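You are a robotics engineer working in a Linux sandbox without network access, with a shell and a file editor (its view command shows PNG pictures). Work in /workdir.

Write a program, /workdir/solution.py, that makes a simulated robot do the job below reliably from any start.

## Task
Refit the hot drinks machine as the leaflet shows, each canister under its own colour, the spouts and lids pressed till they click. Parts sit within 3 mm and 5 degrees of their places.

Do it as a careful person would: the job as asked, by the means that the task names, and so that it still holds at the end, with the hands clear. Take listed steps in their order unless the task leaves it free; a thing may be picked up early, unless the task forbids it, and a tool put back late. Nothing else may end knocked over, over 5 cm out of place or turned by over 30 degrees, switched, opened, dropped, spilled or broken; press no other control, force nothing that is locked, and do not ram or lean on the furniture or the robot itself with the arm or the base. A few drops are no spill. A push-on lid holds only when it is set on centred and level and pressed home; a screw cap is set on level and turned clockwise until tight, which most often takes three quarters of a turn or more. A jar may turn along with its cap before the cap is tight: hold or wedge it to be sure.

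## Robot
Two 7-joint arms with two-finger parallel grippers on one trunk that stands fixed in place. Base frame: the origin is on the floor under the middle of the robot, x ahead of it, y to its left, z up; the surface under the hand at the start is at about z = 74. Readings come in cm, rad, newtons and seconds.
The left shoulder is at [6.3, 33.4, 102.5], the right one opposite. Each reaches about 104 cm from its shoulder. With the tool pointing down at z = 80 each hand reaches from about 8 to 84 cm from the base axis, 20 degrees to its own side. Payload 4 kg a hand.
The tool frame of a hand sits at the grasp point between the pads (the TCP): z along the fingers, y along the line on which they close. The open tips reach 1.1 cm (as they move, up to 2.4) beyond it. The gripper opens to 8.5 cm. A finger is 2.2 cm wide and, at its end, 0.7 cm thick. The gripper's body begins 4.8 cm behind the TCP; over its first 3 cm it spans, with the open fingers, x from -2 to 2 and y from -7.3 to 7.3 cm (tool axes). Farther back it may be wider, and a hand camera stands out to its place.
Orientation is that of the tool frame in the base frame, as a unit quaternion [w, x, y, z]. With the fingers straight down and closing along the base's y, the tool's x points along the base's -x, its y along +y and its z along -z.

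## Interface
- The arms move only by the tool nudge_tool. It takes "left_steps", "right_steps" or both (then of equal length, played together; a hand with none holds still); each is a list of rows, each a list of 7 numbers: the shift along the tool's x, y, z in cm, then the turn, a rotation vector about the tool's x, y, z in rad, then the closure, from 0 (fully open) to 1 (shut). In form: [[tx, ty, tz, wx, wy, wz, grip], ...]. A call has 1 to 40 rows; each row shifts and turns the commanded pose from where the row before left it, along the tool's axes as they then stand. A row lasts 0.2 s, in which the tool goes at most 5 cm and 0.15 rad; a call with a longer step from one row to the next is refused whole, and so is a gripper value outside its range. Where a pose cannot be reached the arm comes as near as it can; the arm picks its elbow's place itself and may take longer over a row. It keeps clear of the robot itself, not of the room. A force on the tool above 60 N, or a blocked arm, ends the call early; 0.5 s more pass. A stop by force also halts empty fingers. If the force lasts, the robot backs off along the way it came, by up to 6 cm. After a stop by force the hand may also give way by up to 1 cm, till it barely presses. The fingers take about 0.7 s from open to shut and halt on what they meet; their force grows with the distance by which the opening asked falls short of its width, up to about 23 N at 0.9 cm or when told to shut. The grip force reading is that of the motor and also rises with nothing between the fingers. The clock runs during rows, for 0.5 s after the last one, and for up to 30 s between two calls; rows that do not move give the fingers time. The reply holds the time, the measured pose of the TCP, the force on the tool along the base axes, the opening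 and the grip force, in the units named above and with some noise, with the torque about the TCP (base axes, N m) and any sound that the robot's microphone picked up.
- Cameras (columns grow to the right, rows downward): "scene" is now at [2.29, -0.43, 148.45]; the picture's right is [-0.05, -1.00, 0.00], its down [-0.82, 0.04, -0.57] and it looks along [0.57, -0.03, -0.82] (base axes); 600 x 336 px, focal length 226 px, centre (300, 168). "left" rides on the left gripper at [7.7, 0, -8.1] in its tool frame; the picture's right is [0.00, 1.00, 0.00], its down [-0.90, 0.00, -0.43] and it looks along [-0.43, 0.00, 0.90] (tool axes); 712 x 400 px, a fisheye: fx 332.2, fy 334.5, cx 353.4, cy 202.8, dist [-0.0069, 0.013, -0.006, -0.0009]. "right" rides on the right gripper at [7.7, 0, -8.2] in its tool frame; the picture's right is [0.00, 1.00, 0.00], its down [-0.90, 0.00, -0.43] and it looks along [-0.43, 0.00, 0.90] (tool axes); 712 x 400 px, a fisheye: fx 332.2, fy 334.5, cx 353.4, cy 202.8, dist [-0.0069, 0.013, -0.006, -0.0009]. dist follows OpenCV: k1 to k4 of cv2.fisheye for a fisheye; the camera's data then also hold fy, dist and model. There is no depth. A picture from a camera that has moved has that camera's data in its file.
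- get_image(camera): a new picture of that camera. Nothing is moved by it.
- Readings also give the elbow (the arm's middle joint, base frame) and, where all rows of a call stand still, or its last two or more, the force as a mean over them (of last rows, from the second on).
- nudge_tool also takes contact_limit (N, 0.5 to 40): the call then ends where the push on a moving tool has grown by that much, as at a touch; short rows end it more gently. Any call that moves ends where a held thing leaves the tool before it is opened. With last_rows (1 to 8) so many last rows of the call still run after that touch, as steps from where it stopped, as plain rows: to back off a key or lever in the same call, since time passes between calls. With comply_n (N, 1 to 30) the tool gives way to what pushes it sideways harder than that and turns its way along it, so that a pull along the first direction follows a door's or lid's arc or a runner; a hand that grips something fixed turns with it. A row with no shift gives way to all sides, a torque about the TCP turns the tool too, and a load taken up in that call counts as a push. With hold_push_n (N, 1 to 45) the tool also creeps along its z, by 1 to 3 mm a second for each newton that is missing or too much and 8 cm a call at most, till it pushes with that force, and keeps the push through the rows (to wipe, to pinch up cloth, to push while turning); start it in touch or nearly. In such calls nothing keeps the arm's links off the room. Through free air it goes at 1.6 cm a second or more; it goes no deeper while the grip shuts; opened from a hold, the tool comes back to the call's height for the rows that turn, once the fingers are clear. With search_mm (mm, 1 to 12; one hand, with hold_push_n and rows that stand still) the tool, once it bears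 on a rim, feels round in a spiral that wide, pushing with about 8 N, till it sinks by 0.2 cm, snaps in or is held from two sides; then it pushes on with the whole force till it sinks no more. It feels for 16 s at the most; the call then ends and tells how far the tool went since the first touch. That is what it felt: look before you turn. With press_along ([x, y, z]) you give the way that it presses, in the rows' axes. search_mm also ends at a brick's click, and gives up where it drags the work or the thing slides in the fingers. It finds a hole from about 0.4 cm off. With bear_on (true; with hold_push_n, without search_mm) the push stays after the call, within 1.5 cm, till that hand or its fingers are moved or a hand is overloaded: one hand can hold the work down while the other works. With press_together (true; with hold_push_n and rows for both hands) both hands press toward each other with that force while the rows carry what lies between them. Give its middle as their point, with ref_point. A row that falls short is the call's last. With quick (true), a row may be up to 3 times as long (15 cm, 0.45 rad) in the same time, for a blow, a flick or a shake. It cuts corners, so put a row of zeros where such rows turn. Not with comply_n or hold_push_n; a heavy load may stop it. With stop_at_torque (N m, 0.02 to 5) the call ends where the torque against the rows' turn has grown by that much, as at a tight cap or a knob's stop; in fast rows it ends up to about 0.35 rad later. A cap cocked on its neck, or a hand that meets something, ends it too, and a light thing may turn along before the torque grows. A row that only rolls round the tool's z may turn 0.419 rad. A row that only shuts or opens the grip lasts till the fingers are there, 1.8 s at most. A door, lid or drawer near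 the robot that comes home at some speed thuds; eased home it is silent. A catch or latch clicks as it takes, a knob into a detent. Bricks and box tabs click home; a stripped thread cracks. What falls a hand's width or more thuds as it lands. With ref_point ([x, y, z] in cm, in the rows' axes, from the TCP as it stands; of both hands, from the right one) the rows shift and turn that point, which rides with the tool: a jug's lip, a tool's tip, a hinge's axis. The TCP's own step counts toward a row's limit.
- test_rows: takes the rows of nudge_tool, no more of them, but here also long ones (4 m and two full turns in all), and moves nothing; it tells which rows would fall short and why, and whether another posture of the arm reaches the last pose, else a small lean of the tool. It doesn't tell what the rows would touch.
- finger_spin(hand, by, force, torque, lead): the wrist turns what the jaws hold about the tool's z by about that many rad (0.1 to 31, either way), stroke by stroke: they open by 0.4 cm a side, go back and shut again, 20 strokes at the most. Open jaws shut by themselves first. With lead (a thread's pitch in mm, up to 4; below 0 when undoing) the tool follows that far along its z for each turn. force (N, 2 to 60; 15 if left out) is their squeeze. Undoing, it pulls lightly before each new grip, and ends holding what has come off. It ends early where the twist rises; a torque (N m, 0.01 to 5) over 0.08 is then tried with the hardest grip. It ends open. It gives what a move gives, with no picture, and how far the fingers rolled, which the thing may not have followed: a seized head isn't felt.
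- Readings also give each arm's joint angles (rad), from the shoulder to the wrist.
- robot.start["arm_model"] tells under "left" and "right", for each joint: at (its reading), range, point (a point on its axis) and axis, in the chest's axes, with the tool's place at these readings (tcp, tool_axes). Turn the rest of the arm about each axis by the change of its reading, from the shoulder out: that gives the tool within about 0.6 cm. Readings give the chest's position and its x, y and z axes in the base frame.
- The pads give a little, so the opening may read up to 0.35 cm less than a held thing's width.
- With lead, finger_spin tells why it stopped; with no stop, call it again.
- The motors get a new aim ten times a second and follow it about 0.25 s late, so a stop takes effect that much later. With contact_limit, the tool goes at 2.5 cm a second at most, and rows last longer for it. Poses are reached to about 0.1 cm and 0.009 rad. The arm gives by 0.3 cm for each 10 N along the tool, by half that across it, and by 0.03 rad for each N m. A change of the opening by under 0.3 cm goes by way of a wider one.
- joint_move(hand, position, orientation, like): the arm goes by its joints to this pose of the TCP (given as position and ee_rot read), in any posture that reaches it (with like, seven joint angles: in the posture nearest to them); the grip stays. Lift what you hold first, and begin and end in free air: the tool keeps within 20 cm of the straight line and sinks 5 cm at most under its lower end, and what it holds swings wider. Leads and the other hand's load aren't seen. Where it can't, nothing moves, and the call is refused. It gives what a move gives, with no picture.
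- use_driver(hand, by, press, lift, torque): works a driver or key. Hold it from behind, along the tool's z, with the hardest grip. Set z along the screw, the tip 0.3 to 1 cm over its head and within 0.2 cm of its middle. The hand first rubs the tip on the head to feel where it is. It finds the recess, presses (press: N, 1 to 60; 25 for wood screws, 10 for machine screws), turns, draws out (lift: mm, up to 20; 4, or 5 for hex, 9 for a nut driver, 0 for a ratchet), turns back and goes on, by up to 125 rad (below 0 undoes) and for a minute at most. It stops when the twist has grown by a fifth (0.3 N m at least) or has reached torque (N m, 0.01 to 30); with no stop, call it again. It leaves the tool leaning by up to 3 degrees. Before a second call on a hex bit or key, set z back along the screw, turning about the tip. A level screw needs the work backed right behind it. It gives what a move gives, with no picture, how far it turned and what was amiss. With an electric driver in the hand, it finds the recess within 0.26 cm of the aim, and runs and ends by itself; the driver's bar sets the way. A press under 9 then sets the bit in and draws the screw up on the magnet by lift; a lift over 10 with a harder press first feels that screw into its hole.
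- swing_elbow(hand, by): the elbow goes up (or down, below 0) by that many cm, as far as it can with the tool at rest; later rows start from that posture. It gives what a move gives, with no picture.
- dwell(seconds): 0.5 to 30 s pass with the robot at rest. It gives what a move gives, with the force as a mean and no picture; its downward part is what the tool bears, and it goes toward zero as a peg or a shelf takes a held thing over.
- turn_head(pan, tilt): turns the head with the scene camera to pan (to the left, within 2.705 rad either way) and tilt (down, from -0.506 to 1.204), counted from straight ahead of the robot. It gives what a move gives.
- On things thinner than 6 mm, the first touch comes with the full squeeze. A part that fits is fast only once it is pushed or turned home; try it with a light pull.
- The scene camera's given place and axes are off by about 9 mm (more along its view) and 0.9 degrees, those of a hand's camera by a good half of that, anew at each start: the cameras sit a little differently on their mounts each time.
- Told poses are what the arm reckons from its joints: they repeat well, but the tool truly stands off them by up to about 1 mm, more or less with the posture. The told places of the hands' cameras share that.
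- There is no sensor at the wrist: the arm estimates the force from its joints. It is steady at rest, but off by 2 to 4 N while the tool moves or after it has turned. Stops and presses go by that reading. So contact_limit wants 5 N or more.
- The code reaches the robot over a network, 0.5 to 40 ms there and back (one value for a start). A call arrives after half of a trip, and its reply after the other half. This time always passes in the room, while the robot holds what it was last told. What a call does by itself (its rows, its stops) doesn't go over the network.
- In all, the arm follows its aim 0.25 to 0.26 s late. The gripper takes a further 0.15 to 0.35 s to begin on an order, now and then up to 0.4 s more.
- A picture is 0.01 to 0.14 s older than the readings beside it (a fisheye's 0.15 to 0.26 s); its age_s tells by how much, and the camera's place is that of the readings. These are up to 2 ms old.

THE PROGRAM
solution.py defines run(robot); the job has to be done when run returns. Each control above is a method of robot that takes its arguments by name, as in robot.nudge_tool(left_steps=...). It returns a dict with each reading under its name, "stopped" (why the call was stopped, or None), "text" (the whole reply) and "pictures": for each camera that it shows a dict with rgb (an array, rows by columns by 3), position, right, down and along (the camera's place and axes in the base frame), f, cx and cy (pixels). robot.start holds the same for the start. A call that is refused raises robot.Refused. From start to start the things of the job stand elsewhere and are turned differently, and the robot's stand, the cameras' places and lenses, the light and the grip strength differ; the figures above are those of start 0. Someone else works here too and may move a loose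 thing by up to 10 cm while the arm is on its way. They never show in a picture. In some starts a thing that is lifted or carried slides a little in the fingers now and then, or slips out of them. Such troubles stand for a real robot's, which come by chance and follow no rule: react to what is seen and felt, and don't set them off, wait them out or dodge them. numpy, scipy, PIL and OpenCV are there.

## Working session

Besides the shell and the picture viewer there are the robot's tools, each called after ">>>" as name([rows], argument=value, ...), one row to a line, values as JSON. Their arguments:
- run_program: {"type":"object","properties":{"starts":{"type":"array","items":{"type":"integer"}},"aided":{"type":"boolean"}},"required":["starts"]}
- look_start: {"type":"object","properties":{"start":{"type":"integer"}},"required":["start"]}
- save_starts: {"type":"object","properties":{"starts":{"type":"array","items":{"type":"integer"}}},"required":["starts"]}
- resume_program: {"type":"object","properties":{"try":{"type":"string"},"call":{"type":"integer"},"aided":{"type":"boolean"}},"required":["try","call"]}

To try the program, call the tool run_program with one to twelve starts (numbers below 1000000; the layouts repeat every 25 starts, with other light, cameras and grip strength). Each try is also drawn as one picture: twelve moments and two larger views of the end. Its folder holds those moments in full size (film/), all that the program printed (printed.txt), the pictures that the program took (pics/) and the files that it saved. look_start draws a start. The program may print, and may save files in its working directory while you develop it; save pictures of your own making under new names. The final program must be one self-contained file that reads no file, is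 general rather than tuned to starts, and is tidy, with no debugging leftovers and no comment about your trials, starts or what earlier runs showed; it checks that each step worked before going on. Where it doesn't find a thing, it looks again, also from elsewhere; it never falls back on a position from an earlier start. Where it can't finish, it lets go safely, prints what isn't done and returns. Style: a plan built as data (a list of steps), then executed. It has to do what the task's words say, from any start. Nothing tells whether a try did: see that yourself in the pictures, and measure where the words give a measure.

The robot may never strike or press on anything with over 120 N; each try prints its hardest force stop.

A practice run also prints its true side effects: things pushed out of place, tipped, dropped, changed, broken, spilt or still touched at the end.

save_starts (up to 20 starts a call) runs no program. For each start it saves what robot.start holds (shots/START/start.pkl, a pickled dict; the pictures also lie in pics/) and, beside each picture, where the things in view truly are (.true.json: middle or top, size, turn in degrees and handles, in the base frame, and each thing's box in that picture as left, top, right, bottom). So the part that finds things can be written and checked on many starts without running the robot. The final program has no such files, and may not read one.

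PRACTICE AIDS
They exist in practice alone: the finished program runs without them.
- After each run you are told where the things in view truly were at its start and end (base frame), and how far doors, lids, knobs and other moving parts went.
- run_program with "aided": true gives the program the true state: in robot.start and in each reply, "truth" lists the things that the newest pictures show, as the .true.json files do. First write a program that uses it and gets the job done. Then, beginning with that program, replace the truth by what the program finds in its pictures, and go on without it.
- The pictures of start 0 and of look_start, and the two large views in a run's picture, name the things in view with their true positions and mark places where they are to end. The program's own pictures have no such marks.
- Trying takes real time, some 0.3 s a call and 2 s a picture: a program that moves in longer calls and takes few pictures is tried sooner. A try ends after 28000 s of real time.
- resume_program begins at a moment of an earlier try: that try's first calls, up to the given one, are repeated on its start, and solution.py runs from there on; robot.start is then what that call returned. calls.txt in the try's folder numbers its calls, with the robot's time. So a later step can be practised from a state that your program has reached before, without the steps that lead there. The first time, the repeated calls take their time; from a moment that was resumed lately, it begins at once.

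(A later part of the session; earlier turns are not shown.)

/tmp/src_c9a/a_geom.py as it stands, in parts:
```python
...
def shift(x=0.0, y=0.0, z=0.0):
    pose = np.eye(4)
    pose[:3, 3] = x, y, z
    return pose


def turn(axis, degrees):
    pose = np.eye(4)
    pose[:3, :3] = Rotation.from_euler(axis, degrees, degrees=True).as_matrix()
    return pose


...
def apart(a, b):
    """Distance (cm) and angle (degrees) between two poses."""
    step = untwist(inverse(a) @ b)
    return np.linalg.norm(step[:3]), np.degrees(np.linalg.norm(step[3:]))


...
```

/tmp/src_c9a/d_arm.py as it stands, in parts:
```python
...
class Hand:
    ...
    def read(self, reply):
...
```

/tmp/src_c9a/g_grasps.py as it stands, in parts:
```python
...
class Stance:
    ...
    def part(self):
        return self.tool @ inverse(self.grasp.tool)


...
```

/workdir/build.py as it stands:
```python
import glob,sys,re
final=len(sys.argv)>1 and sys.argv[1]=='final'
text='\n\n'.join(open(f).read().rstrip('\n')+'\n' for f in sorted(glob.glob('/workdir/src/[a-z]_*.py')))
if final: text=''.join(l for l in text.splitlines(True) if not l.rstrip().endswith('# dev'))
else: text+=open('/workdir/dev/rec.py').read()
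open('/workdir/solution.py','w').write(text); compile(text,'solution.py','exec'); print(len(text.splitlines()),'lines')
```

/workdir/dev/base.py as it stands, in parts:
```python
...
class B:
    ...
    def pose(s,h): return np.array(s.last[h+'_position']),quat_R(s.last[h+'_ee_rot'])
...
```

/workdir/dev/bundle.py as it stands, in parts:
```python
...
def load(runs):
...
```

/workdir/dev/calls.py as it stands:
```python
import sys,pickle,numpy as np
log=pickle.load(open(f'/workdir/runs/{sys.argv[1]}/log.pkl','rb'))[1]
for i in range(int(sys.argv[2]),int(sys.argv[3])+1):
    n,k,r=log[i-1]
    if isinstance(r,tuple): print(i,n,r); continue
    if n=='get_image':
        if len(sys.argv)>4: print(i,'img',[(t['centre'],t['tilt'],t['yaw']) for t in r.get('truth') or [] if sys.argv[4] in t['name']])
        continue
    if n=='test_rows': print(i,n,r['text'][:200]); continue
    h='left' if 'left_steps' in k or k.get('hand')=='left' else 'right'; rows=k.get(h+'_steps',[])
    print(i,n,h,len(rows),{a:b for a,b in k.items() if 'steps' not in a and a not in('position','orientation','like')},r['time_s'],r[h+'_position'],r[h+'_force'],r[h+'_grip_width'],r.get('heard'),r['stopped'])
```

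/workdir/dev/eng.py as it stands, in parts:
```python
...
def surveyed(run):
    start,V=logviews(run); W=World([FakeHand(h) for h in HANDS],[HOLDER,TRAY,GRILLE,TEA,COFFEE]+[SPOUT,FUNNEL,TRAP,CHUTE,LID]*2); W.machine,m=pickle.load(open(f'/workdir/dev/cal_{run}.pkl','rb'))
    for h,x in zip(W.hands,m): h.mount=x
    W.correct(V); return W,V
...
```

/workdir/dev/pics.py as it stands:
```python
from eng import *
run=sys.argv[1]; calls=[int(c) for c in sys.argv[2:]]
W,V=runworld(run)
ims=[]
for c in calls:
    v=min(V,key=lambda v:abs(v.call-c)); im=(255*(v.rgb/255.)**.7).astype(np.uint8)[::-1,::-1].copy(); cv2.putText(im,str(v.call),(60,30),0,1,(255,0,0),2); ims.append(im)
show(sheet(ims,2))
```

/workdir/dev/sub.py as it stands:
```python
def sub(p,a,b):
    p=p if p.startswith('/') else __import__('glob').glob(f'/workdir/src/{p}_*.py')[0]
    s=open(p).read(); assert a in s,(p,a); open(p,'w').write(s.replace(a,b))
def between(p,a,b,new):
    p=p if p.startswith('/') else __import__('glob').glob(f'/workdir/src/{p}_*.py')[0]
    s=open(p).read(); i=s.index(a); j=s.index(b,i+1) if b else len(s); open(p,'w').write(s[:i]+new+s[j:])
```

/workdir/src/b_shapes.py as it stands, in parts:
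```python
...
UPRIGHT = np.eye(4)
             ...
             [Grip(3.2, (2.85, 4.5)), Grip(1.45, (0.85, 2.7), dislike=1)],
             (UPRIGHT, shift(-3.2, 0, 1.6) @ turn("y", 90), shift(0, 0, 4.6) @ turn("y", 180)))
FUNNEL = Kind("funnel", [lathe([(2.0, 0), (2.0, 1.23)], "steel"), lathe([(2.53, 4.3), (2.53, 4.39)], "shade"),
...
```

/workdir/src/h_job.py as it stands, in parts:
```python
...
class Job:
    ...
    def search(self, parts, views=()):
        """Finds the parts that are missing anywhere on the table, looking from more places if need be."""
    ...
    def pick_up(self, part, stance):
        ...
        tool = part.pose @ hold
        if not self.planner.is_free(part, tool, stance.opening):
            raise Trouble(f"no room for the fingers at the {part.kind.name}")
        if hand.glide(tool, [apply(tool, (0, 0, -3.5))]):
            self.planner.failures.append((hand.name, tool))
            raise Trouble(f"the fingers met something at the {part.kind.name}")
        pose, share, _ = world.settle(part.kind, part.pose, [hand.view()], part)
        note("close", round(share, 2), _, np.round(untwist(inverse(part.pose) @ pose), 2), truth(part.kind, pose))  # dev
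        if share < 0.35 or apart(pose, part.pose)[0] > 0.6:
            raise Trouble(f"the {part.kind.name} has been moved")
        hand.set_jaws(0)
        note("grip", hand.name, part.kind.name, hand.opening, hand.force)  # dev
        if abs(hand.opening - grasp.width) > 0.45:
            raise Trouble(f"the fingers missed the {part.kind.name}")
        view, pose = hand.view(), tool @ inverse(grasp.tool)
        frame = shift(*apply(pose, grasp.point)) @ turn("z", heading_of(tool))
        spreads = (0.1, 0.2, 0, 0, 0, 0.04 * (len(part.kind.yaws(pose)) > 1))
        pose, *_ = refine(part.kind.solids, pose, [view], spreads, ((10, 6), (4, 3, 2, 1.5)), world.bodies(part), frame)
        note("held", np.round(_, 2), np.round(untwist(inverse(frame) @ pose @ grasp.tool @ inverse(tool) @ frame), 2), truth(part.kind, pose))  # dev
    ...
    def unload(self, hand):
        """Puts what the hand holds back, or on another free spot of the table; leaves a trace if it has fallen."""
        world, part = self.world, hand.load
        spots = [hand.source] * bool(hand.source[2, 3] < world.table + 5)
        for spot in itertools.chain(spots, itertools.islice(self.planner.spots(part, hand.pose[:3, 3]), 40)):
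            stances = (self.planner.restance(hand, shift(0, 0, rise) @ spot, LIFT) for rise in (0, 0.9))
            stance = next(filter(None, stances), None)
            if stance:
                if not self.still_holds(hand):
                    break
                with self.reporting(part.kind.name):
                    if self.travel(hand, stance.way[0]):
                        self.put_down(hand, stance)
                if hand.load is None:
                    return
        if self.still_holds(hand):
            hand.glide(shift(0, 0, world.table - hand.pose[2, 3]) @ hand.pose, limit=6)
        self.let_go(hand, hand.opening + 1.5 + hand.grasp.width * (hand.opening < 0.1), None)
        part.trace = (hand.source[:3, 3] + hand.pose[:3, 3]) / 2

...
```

```bash
cd /workdir; dev/py calls.py 020_start52 150 271 funnel | grep img | cut -c1-120 | head -30; dev/py pics.py 020_start52 158 162 166 178 184 190
```

```text
164 img [([45.8, 0.8, 76.2], 0, 16.0), ([44.3, 27.3, 77.4], 111, -173.0)]
168 img [([45.8, 0.8, 76.2], 0, 16.0), ([44.3, 27.3, 77.4], 111, -173.0)]
171 img [([45.8, 0.8, 76.2], 0, 16.0), ([44.3, 27.3, 77.4], 111, -173.0)]
175 img [([45.8, 0.8, 76.2], 0, 16.0), ([44.3, 27.3, 77.4], 111, -173.0)]
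179 img [([45.8, 0.8, 76.2], 0, 16.0), ([44.3, 27.3, 77.4], 111, -173.0)]
186 img [([45.8, 0.8, 76.2], 0, 16.0), ([44.3, 27.3, 77.4], 111, -173.0)]
190 img [([45.8, 0.8, 76.2], 0, 16.0), ([44.3, 27.3, 77.4], 111, -173.0)]
198 img [([45.8, 0.8, 76.2], 0, 16.0), ([44.3, 27.3, 77.4], 111, -173.0)]
200 img [([45.8, 0.8, 76.2], 0, 16.0), ([44.3, 27.3, 77.4], 111, -173.0)]
202 img [([45.8, 0.8, 76.2], 0, 16.0), ([44.3, 27.3, 77.4], 111, -173.0)]
206 img [([41.8, 19.3, 95.7], 0, -74.0), ([44.3, 27.3, 77.4], 111, -173.0)]
208 img [([41.9, 19.4, 91.6], 1, -74.0), ([44.3, 27.3, 77.4], 111, -173.0)]
212 img [([41.8, 19.4, 89.6], 0, -74.0), ([44.3, 27.3, 77.4], 111, -173.0)]
215 img [([41.8, 19.4, 89.6], 0, -74.0), ([44.3, 27.3, 77.4], 111, -173.0)]
218 img [([41.8, 19.4, 89.6], 0, -74.0), ([44.3, 27.3, 77.4], 111, -173.0)]
222 img [([41.8, 19.4, 89.6], 0, -74.0), ([44.3, 27.3, 77.4], 111, -173.0)]
225 img [([41.8, 19.4, 89.6], 0, -74.0), ([44.3, 27.3, 77.4], 111, -173.0)]
229 img [([41.8, 19.4, 89.6], 0, -74.0), ([44.3, 27.3, 77.4], 111, -173.0)]
233 img [([41.8, 19.4, 89.6], 0, -74.0), ([44.3, 27.3, 77.4], 111, -173.0)]
236 img [([41.8, 19.4, 89.6], 0, -74.0), ([44.3, 27.3, 77.4], 111, -173.0)]
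239 img [([41.8, 19.4, 89.6], 0, -74.0), ([44.3, 27.3, 77.4], 111, -173.0)]
244 img [([41.8, 19.4, 89.6], 0, -74.0), ([44.3, 27.3, 77.4], 111, -173.0)]
248 img [([41.8, 19.4, 89.6], 0, -74.0), ([44.3, 27.3, 77.4], 111, -173.0)]
251 img [([41.8, 19.4, 89.6], 0, -74.0), ([44.3, 27.3, 77.4], 111, -173.0)]
255 img [([41.8, 19.4, 89.6], 0, -74.0), ([44.3, 27.3, 77.4], 111, -173.0)]
258 img [([41.8, 19.4, 89.6], 0, -74.0), ([44.3, 27.3, 77.4], 111, -173.0)]
262 img [([41.8, 19.4, 89.6], 0, -74.0), ([44.3, 27.3, 77.4], 111, -173.0)]
266 img [([41.8, 19.4, 89.6], 0, -74.0), ([44.3, 27.3, 77.4], 111, -173.0)]
269 img [([41.8, 19.4, 89.6], 0, -74.0), ([44.3, 27.3, 77.4], 111, -173.0)]
```

View /tmp/v.png

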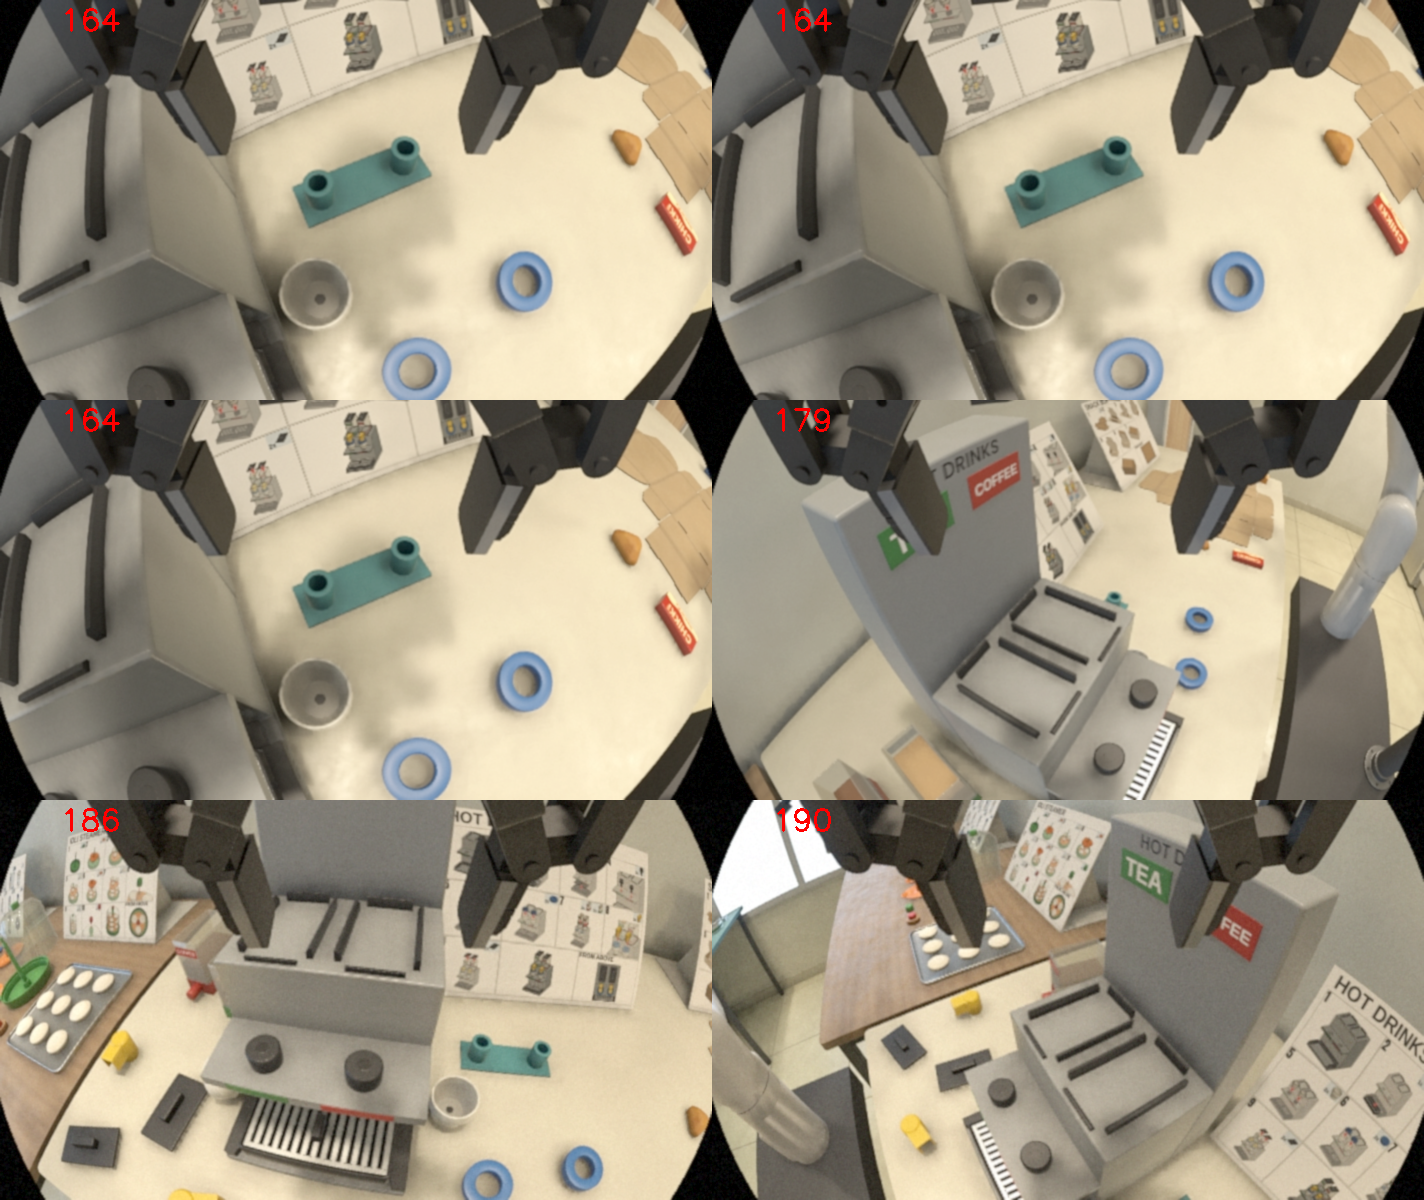

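```bash
cd /workdir; cat > dev/slips2.py <<'EOF'
import glob,pickle,re,os,numpy as np
for d in sorted(glob.glob('/workdir/runs/01[45789]*')):
    if not os.path.exists(d+'/notes.txt'): continue
    N=open(d+'/notes.txt').read().split('\n')
    ev=[i for i,l in enumerate(N) if 'left the tool' in l and 'TROUBLE' in l]
    if not ev: continue
    log=pickle.load(open(d+'/log.pkl','rb'))[1]
    for i in ev:
        c=int(re.search(r'#(\d+)',N[i])[1])
        mv=[x for x in N[:i] if ' move ' in x][-1].split(); g=[x for x in N[:i] if ' grip ' in x][-1]; gc=int(re.search(r'#(\d+)',g)[1])
        h='left' if 'left' in mv else 'right'
        r=next(log[k][2] for k in range(c-1,0,-1) if log[k][0]=='nudge_tool'); src=log[gc-1][2][h+'_position']
        f=next((x for x in N[i:] if ' found '+mv[3] in x),None)
        p=np.array([float(v) for v in re.search(r'\[(.*?)\]',f)[1].split()]) if f else None
        hp=np.array(r[h+'_position'])
        print(os.path.basename(d),mv[3],'h%.0f'%(hp[2]-74),None if p is None else 'to hand %.0f mid %.0f src %.0f'%tuple(np.linalg.norm((p-q)[:2]) for q in (hp,(hp+src)/2,np.array(src))))
EOF
dev/py slips2.py
```

```text
014_start25 spout h9 to hand 0 mid 0 src 0
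015_start34 grille h9 to hand 1 mid 1 src 1
015_start34 spout h23 to hand 44 mid 46 src 49
015_start37 lid h39 to hand 4 mid 5 src 10
015_start39 tea h22 to hand 16 mid 5 src 7
015_start39 tea h16 None
015_start42 spout h16 to hand 7 mid 5 src 7
015_start42 tea h25 None
017_start34 steam h26 to hand 2 mid 1 src 0
018_start25 funnel h25 to hand 0 mid 0 src 0
018_start25 steam h12 to hand 0 mid 0 src 0
018_start25 steam h16 to hand 0 mid 0 src 0
018_start25 tea h33 to hand 18 mid 20 src 24
018_start27 steam h19 to hand 4 mid 4 src 4
018_start27 steam h26 to hand 0 mid 3 src 7
018_start27 tea h36 to hand 7 mid 15 src 25
018_start27 chute h21 to hand 2 mid 7 src 11
018_start29 spout h23 to hand 0 mid 8 src 16
018_start29 funnel h23 to hand 1 mid 5 src 11
018_start31 spout h23 to hand 5 mid 2 src 8
018_start31 funnel h10 to hand 2 mid 2 src 2
018_start31 lid h39 to hand 1 mid 2 src 4
018_start31 lid h13 to hand 1 mid 1 src 1
018_start33 funnel h23 to hand 0 mid 1 src 2
018_start33 funnel h20 to hand 0 mid 0 src 0
018_start33 coffee h49 to hand 9 mid 12 src 18
018_start33 chute h30 to hand 2 mid 8 src 15
018_start36 spout h23 to hand 20 mid 23 src 27
018_start38 spout h19 to hand 6 mid 6 src 6
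018_start38 steam h26 to hand 0 mid 4 src 8
018_start38 lid h39 to hand 0 mid 3 src 6
018_start44 funnel h14 to hand 3 mid 3 src 3
018_start44 funnel h23 to hand 4 mid 11 src 24
018_start44 steam h22 to hand 0 mid 0 src 0
018_start44 coffee h36 to hand 9 mid 13 src 20
018_start44 chute h30 None
018_start44 chute h21 None
019_start101 steam h26 to hand 13 mid 1 src 11
019_start101 tea h33 to hand 5 mid 24 src 43
019_start101 tea h36 to hand 5 mid 1 src 6
```

```bash
cd /workdir; cat > /tmp/e3.py <<'EOF'
import sys; sys.path.insert(0,'/workdir/dev')
from sub import *
sub('b','''             (UPRIGHT, shift(-3.2, 0, 1.6) @ turn("y", 90), shift(0, 0, 4.6) @ turn("y", 180)))''',
'''             (UPRIGHT, shift(-3.2, 0, 1.6) @ turn("y", 90), shift(0, 0, 4.6) @ turn("y", 180),
              shift(-3, 0, 0.45) @ turn("y", 69)))''')
sub('h','''        if share < 0.35 or apart(pose, part.pose)[0] > 0.6:
''','''        if share < 0.35 or apart(pose, part.pose)[0] > 0.6:
            part.trace = part.pose[:3, 3]
''')
sub('h','''(hand.source[:3, 3] + hand.pose[:3, 3]) / 2''','''(hand.source[:3, 3] + 2 * hand.pose[:3, 3]) / 3''')
EOF
python3 /tmp/e3.py; sed -n 1,40p dev/det.py; grep -n "def runworld" -A25 dev/eng.py
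```

```text
from eng import *
import time,io,contextlib,os
KINDS={k.name:k for k in KINDOF.values()}
def run1(f):
    M,V,T=pickle.load(open(f,'rb')); W=World([FakeHand(h) for h in HANDS],[HOLDER]+[s.kind for s in PLAN]); W.machine=M; t0=time.time(); o=io.StringIO()
    with contextlib.redirect_stdout(o): W.find_parts(W.parts,V,apply(W.machine,(8,-3,0)),(36,52))
    out=[os.path.basename(f)[:-4]]; L=[l.split() for l in o.getvalue().splitlines() if l[0]=='f']; out+=[l[5:]+';' for l in o.getvalue().splitlines() if l[0]=='r']
    for p in W.parts:
        if p.pose is None: out.append(p.kind.name+' MISSING'); continue
        d=min([p.kind.misfit(p.pose,q) for k,q0 in T if k==p.kind.name for q in ([q0] if abs(q0[2,2])>.5 else [q0,q0@shift(0,0,4.6)@turn("x",180)])],default=(9,9))
        if d[0]>.3 or d[1]>2.5: out.append(f'{p.kind.name} {d[0]:.2f}/{d[1]:.0f}')
    return ' '.join(out)+f' min {min(l[-2] for l in L)} late {[l[1] for l in L if l[-1]!="4"]} {time.time()-t0:.0f}s'
if __name__=='__main__':
    from multiprocessing import Pool
    cv2.setNumThreads(1)
    for o in Pool(2).imap(run1,sorted(f for a in sys.argv[1:] or [''] for f in glob.glob(f'surveys/*{a}*.pkl'))): print(o,flush=True)
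127:def runworld(run):
128-    """views of a run with the mounts that it found"""
129-    import re
130-    start,V=logviews(run); line=next(l for l in open(f'/workdir/runs/{run}/notes.txt') if ' machine [' in l)
131-    nums=[float(x) for x in re.findall(r'-?\d+\.\d*(?:e-?\d+)?',line.split('machine')[1])]
132-    if run<'015': return calibrated(run)
133-    W=World([v.hand for v in V[:2]],[]); W.machine=shift(*nums[:3])@turn('z',nums[3]); W.hands[0].mount=np.array(nums[4:10]); W.hands[1].mount=np.array(nums[10:16]); correct(V)
134-    return W,V
135-def tposes(v,kind): return [truepose(t)[1] for t in v.truth or [] if KINDOF.get(t['name']) is kind]
136-def wire(view,bodies,k=2,gamma=.6):
137-    im=(255*(view.rgb/255.)**gamma).astype(np.uint8); im=cv2.resize(im,None,fx=k,fy=k,interpolation=cv2.INTER_CUBIC)
138-    for (solids,pose),col in zip(bodies,[(255,0,0),(0,255,0),(0,160,255),(255,255,0)]*5):
139-        for s in solids:
140-            P=apply(pose,s.points); e=view.pose[:3,3]; d=np.linalg.norm(P-e,axis=1)
141-            hit=first_hit([*bodies,view.fingers()],e,unit(P-e))[0]
142-            for p in view.project(P[hit>d-0.05]): cv2.circle(im,tuple(int(v) for v in np.round(((p+.5)*k-.5)*4)),5,col,-1,cv2.LINE_AA,2)
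143-    return im[::-1,::-1]
144-def snapshots(run):
145-    out=[]
146-    with open(f'/workdir/runs/{run}/worlds.pkl','rb') as f:
147-        while f.peek(1): out.append(pickle.load(f))
148-    return out
149-def restore(run,call,robot=None):
150-    """the job as it stood at the last snapshot up to that call"""
151-    S=[s for s in snapshots(run) if s['call']<=call][-1]; start=unpack(pickle.load(open(f'/workdir/runs/{run}/log.pkl','rb'))[0])
152-    J=Job(robot or Kin(start),PLAN); W=J.world; W.machine,W.worktop=S['machine'],S['worktop']; J.planner.failures=S['failures']; W.room=room_shape(S.get('leaflet',22.5))
```

```bash
cd /workdir; ls dev/surveys | wc -l; time timeout 570 dev/py det.py
```

```text
23
010_start1 min 4 late ['lid', 'lid', 'drip', 'chute', 'steam', 'spout', 'steam', 'coffee', 'spout', 'tea', 'grille', 'spout', 'chute', 'funnel', 'funnel'] 20s
011_start17 min 4 late ['chute', 'chute', 'drip', 'steam', 'lid', 'spout', 'lid', 'spout', 'grille', 'tea', 'coffee', 'steam', 'spout', 'funnel', 'funnel'] 21s
011_start18 min 4 late ['chute', 'steam', 'steam', 'spout', 'chute', 'spout', 'lid', 'drip', 'grille', 'coffee', 'funnel', 'spout', 'funnel', 'tea', 'lid'] 21s
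011_start2 min 4 late ['spout', 'lid', 'drip', 'coffee', 'chute', 'steam', 'steam', 'chute', 'spout', 'lid', 'spout', 'grille', 'funnel', 'tea', 'funnel'] 20s
011_start20 min 4 late ['chute', 'drip', 'steam', 'lid', 'spout', 'spout', 'spout', 'chute', 'lid', 'tea', 'steam', 'coffee', 'grille', 'funnel', 'funnel'] 20s
011_start22 min 16 late ['spout', 'chute', 'lid', 'steam', 'drip', 'steam', 'lid', 'spout', 'spout', 'tea', 'grille', 'coffee', 'funnel', 'funnel', 'chute'] 29s
011_start4 min 16 late ['lid', 'chute', 'drip', 'steam', 'grille', 'spout', 'coffee', 'steam', 'tea', 'funnel', 'lid', 'spout', 'funnel', 'chute', 'spout'] 45s
011_start5 tea canister MISSING min 16 late ['chute', 'drip', 'lid', 'lid', 'coffee', 'steam', 'spout', 'chute', 'steam', 'grille', 'funnel', 'funnel', 'spout', 'spout'] 60s
011_start7 min 16 late ['coffee', 'lid', 'steam', 'chute', 'steam', 'drip', 'spout', 'grille', 'tea', 'funnel', 'lid', 'funnel', 'spout', 'chute', 'spout'] 42s
011_start8 min 4 late ['lid', 'drip', 'chute', 'steam', 'lid', 'steam', 'chute', 'spout', 'spout', 'coffee', 'tea', 'spout', 'grille', 'funnel', 'funnel'] 22s
011_start9 spout 0.58/0 min 4 late ['lid', 'chute', 'drip', 'chute', 'lid', 'steam', 'steam', 'tea', 'spout', 'grille', 'coffee', 'funnel', 'spout', 'funnel', 'spout'] 19s
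013_start0 min 4 late ['drip', 'spout', 'coffee', 'spout', 'grille', 'chute', 'spout', 'lid', 'lid', 'steam', 'steam', 'tea', 'chute', 'funnel', 'funnel'] 24s
013_start16 min 4 late ['spout', 'drip', 'steam', 'steam', 'chute', 'lid', 'coffee', 'tea', 'lid', 'spout', 'chute', 'spout', 'grille', 'funnel', 'funnel'] 21s
013_start3 min 4 late ['drip', 'chute', 'steam', 'steam', 'spout', 'chute', 'lid', 'spout', 'coffee', 'grille', 'tea', 'lid', 'spout', 'funnel', 'funnel'] 18s
013_start6 min 16 late ['drip', 'lid', 'chute', 'spout', 'spout', 'steam', 'steam', 'lid', 'chute', 'coffee', 'grille', 'tea', 'funnel', 'funnel', 'spout'] 46s
014_start25 lid 0.30/0 min 4 late ['spout', 'steam', 'spout', 'spout', 'steam', 'chute', 'drip', 'lid', 'coffee', 'grille', 'lid', 'funnel', 'tea', 'funnel', 'chute'] 31s
014_start29 min 16 late ['chute', 'lid', 'drip', 'spout', 'steam', 'grille', 'lid', 'steam', 'coffee', 'tea', 'funnel', 'spout', 'funnel', 'chute', 'spout'] 61s
014_start30 min 16 late ['chute', 'coffee', 'drip', 'lid', 'spout', 'chute', 'steam', 'tea', 'lid', 'steam', 'grille', 'spout', 'funnel', 'funnel', 'spout'] 54s
014_start31 min 16 late ['spout', 'steam', 'steam', 'spout', 'drip', 'lid', 'chute', 'coffee', 'grille', 'lid', 'tea', 'chute', 'funnel', 'funnel', 'spout'] 41s
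014_start32 min 16 late ['steam', 'steam', 'lid', 'chute', 'spout', 'coffee', 'drip', 'tea', 'grille', 'spout', 'lid', 'funnel', 'funnel', 'chute', 'spout'] 47s
014_start33 min 4 late ['chute', 'drip', 'steam', 'steam', 'spout', 'chute', 'spout', 'lid', 'spout', 'tea', 'coffee', 'lid', 'grille', 'funnel', 'funnel'] 23s
014_start43 tea canister 0.31/0 min 4 late ['lid', 'steam', 'chute', 'steam', 'chute', 'coffee', 'drip', 'spout', 'spout', 'spout', 'grille', 'funnel', 'funnel', 'tea', 'lid'] 24s
014_start44 min 16 late ['spout', 'drip', 'chute', 'chute', 'steam', 'steam', 'coffee', 'tea', 'lid', 'spout', 'lid', 'funnel', 'grille', 'funnel', 'spout'] 35s
real	6m27.930s
user	10m50.338s
sys	1m13.512s
```

```bash
cd /workdir; python3 build.py; cp -r src /tmp/src_c9b
```

```text
2006 lines
```

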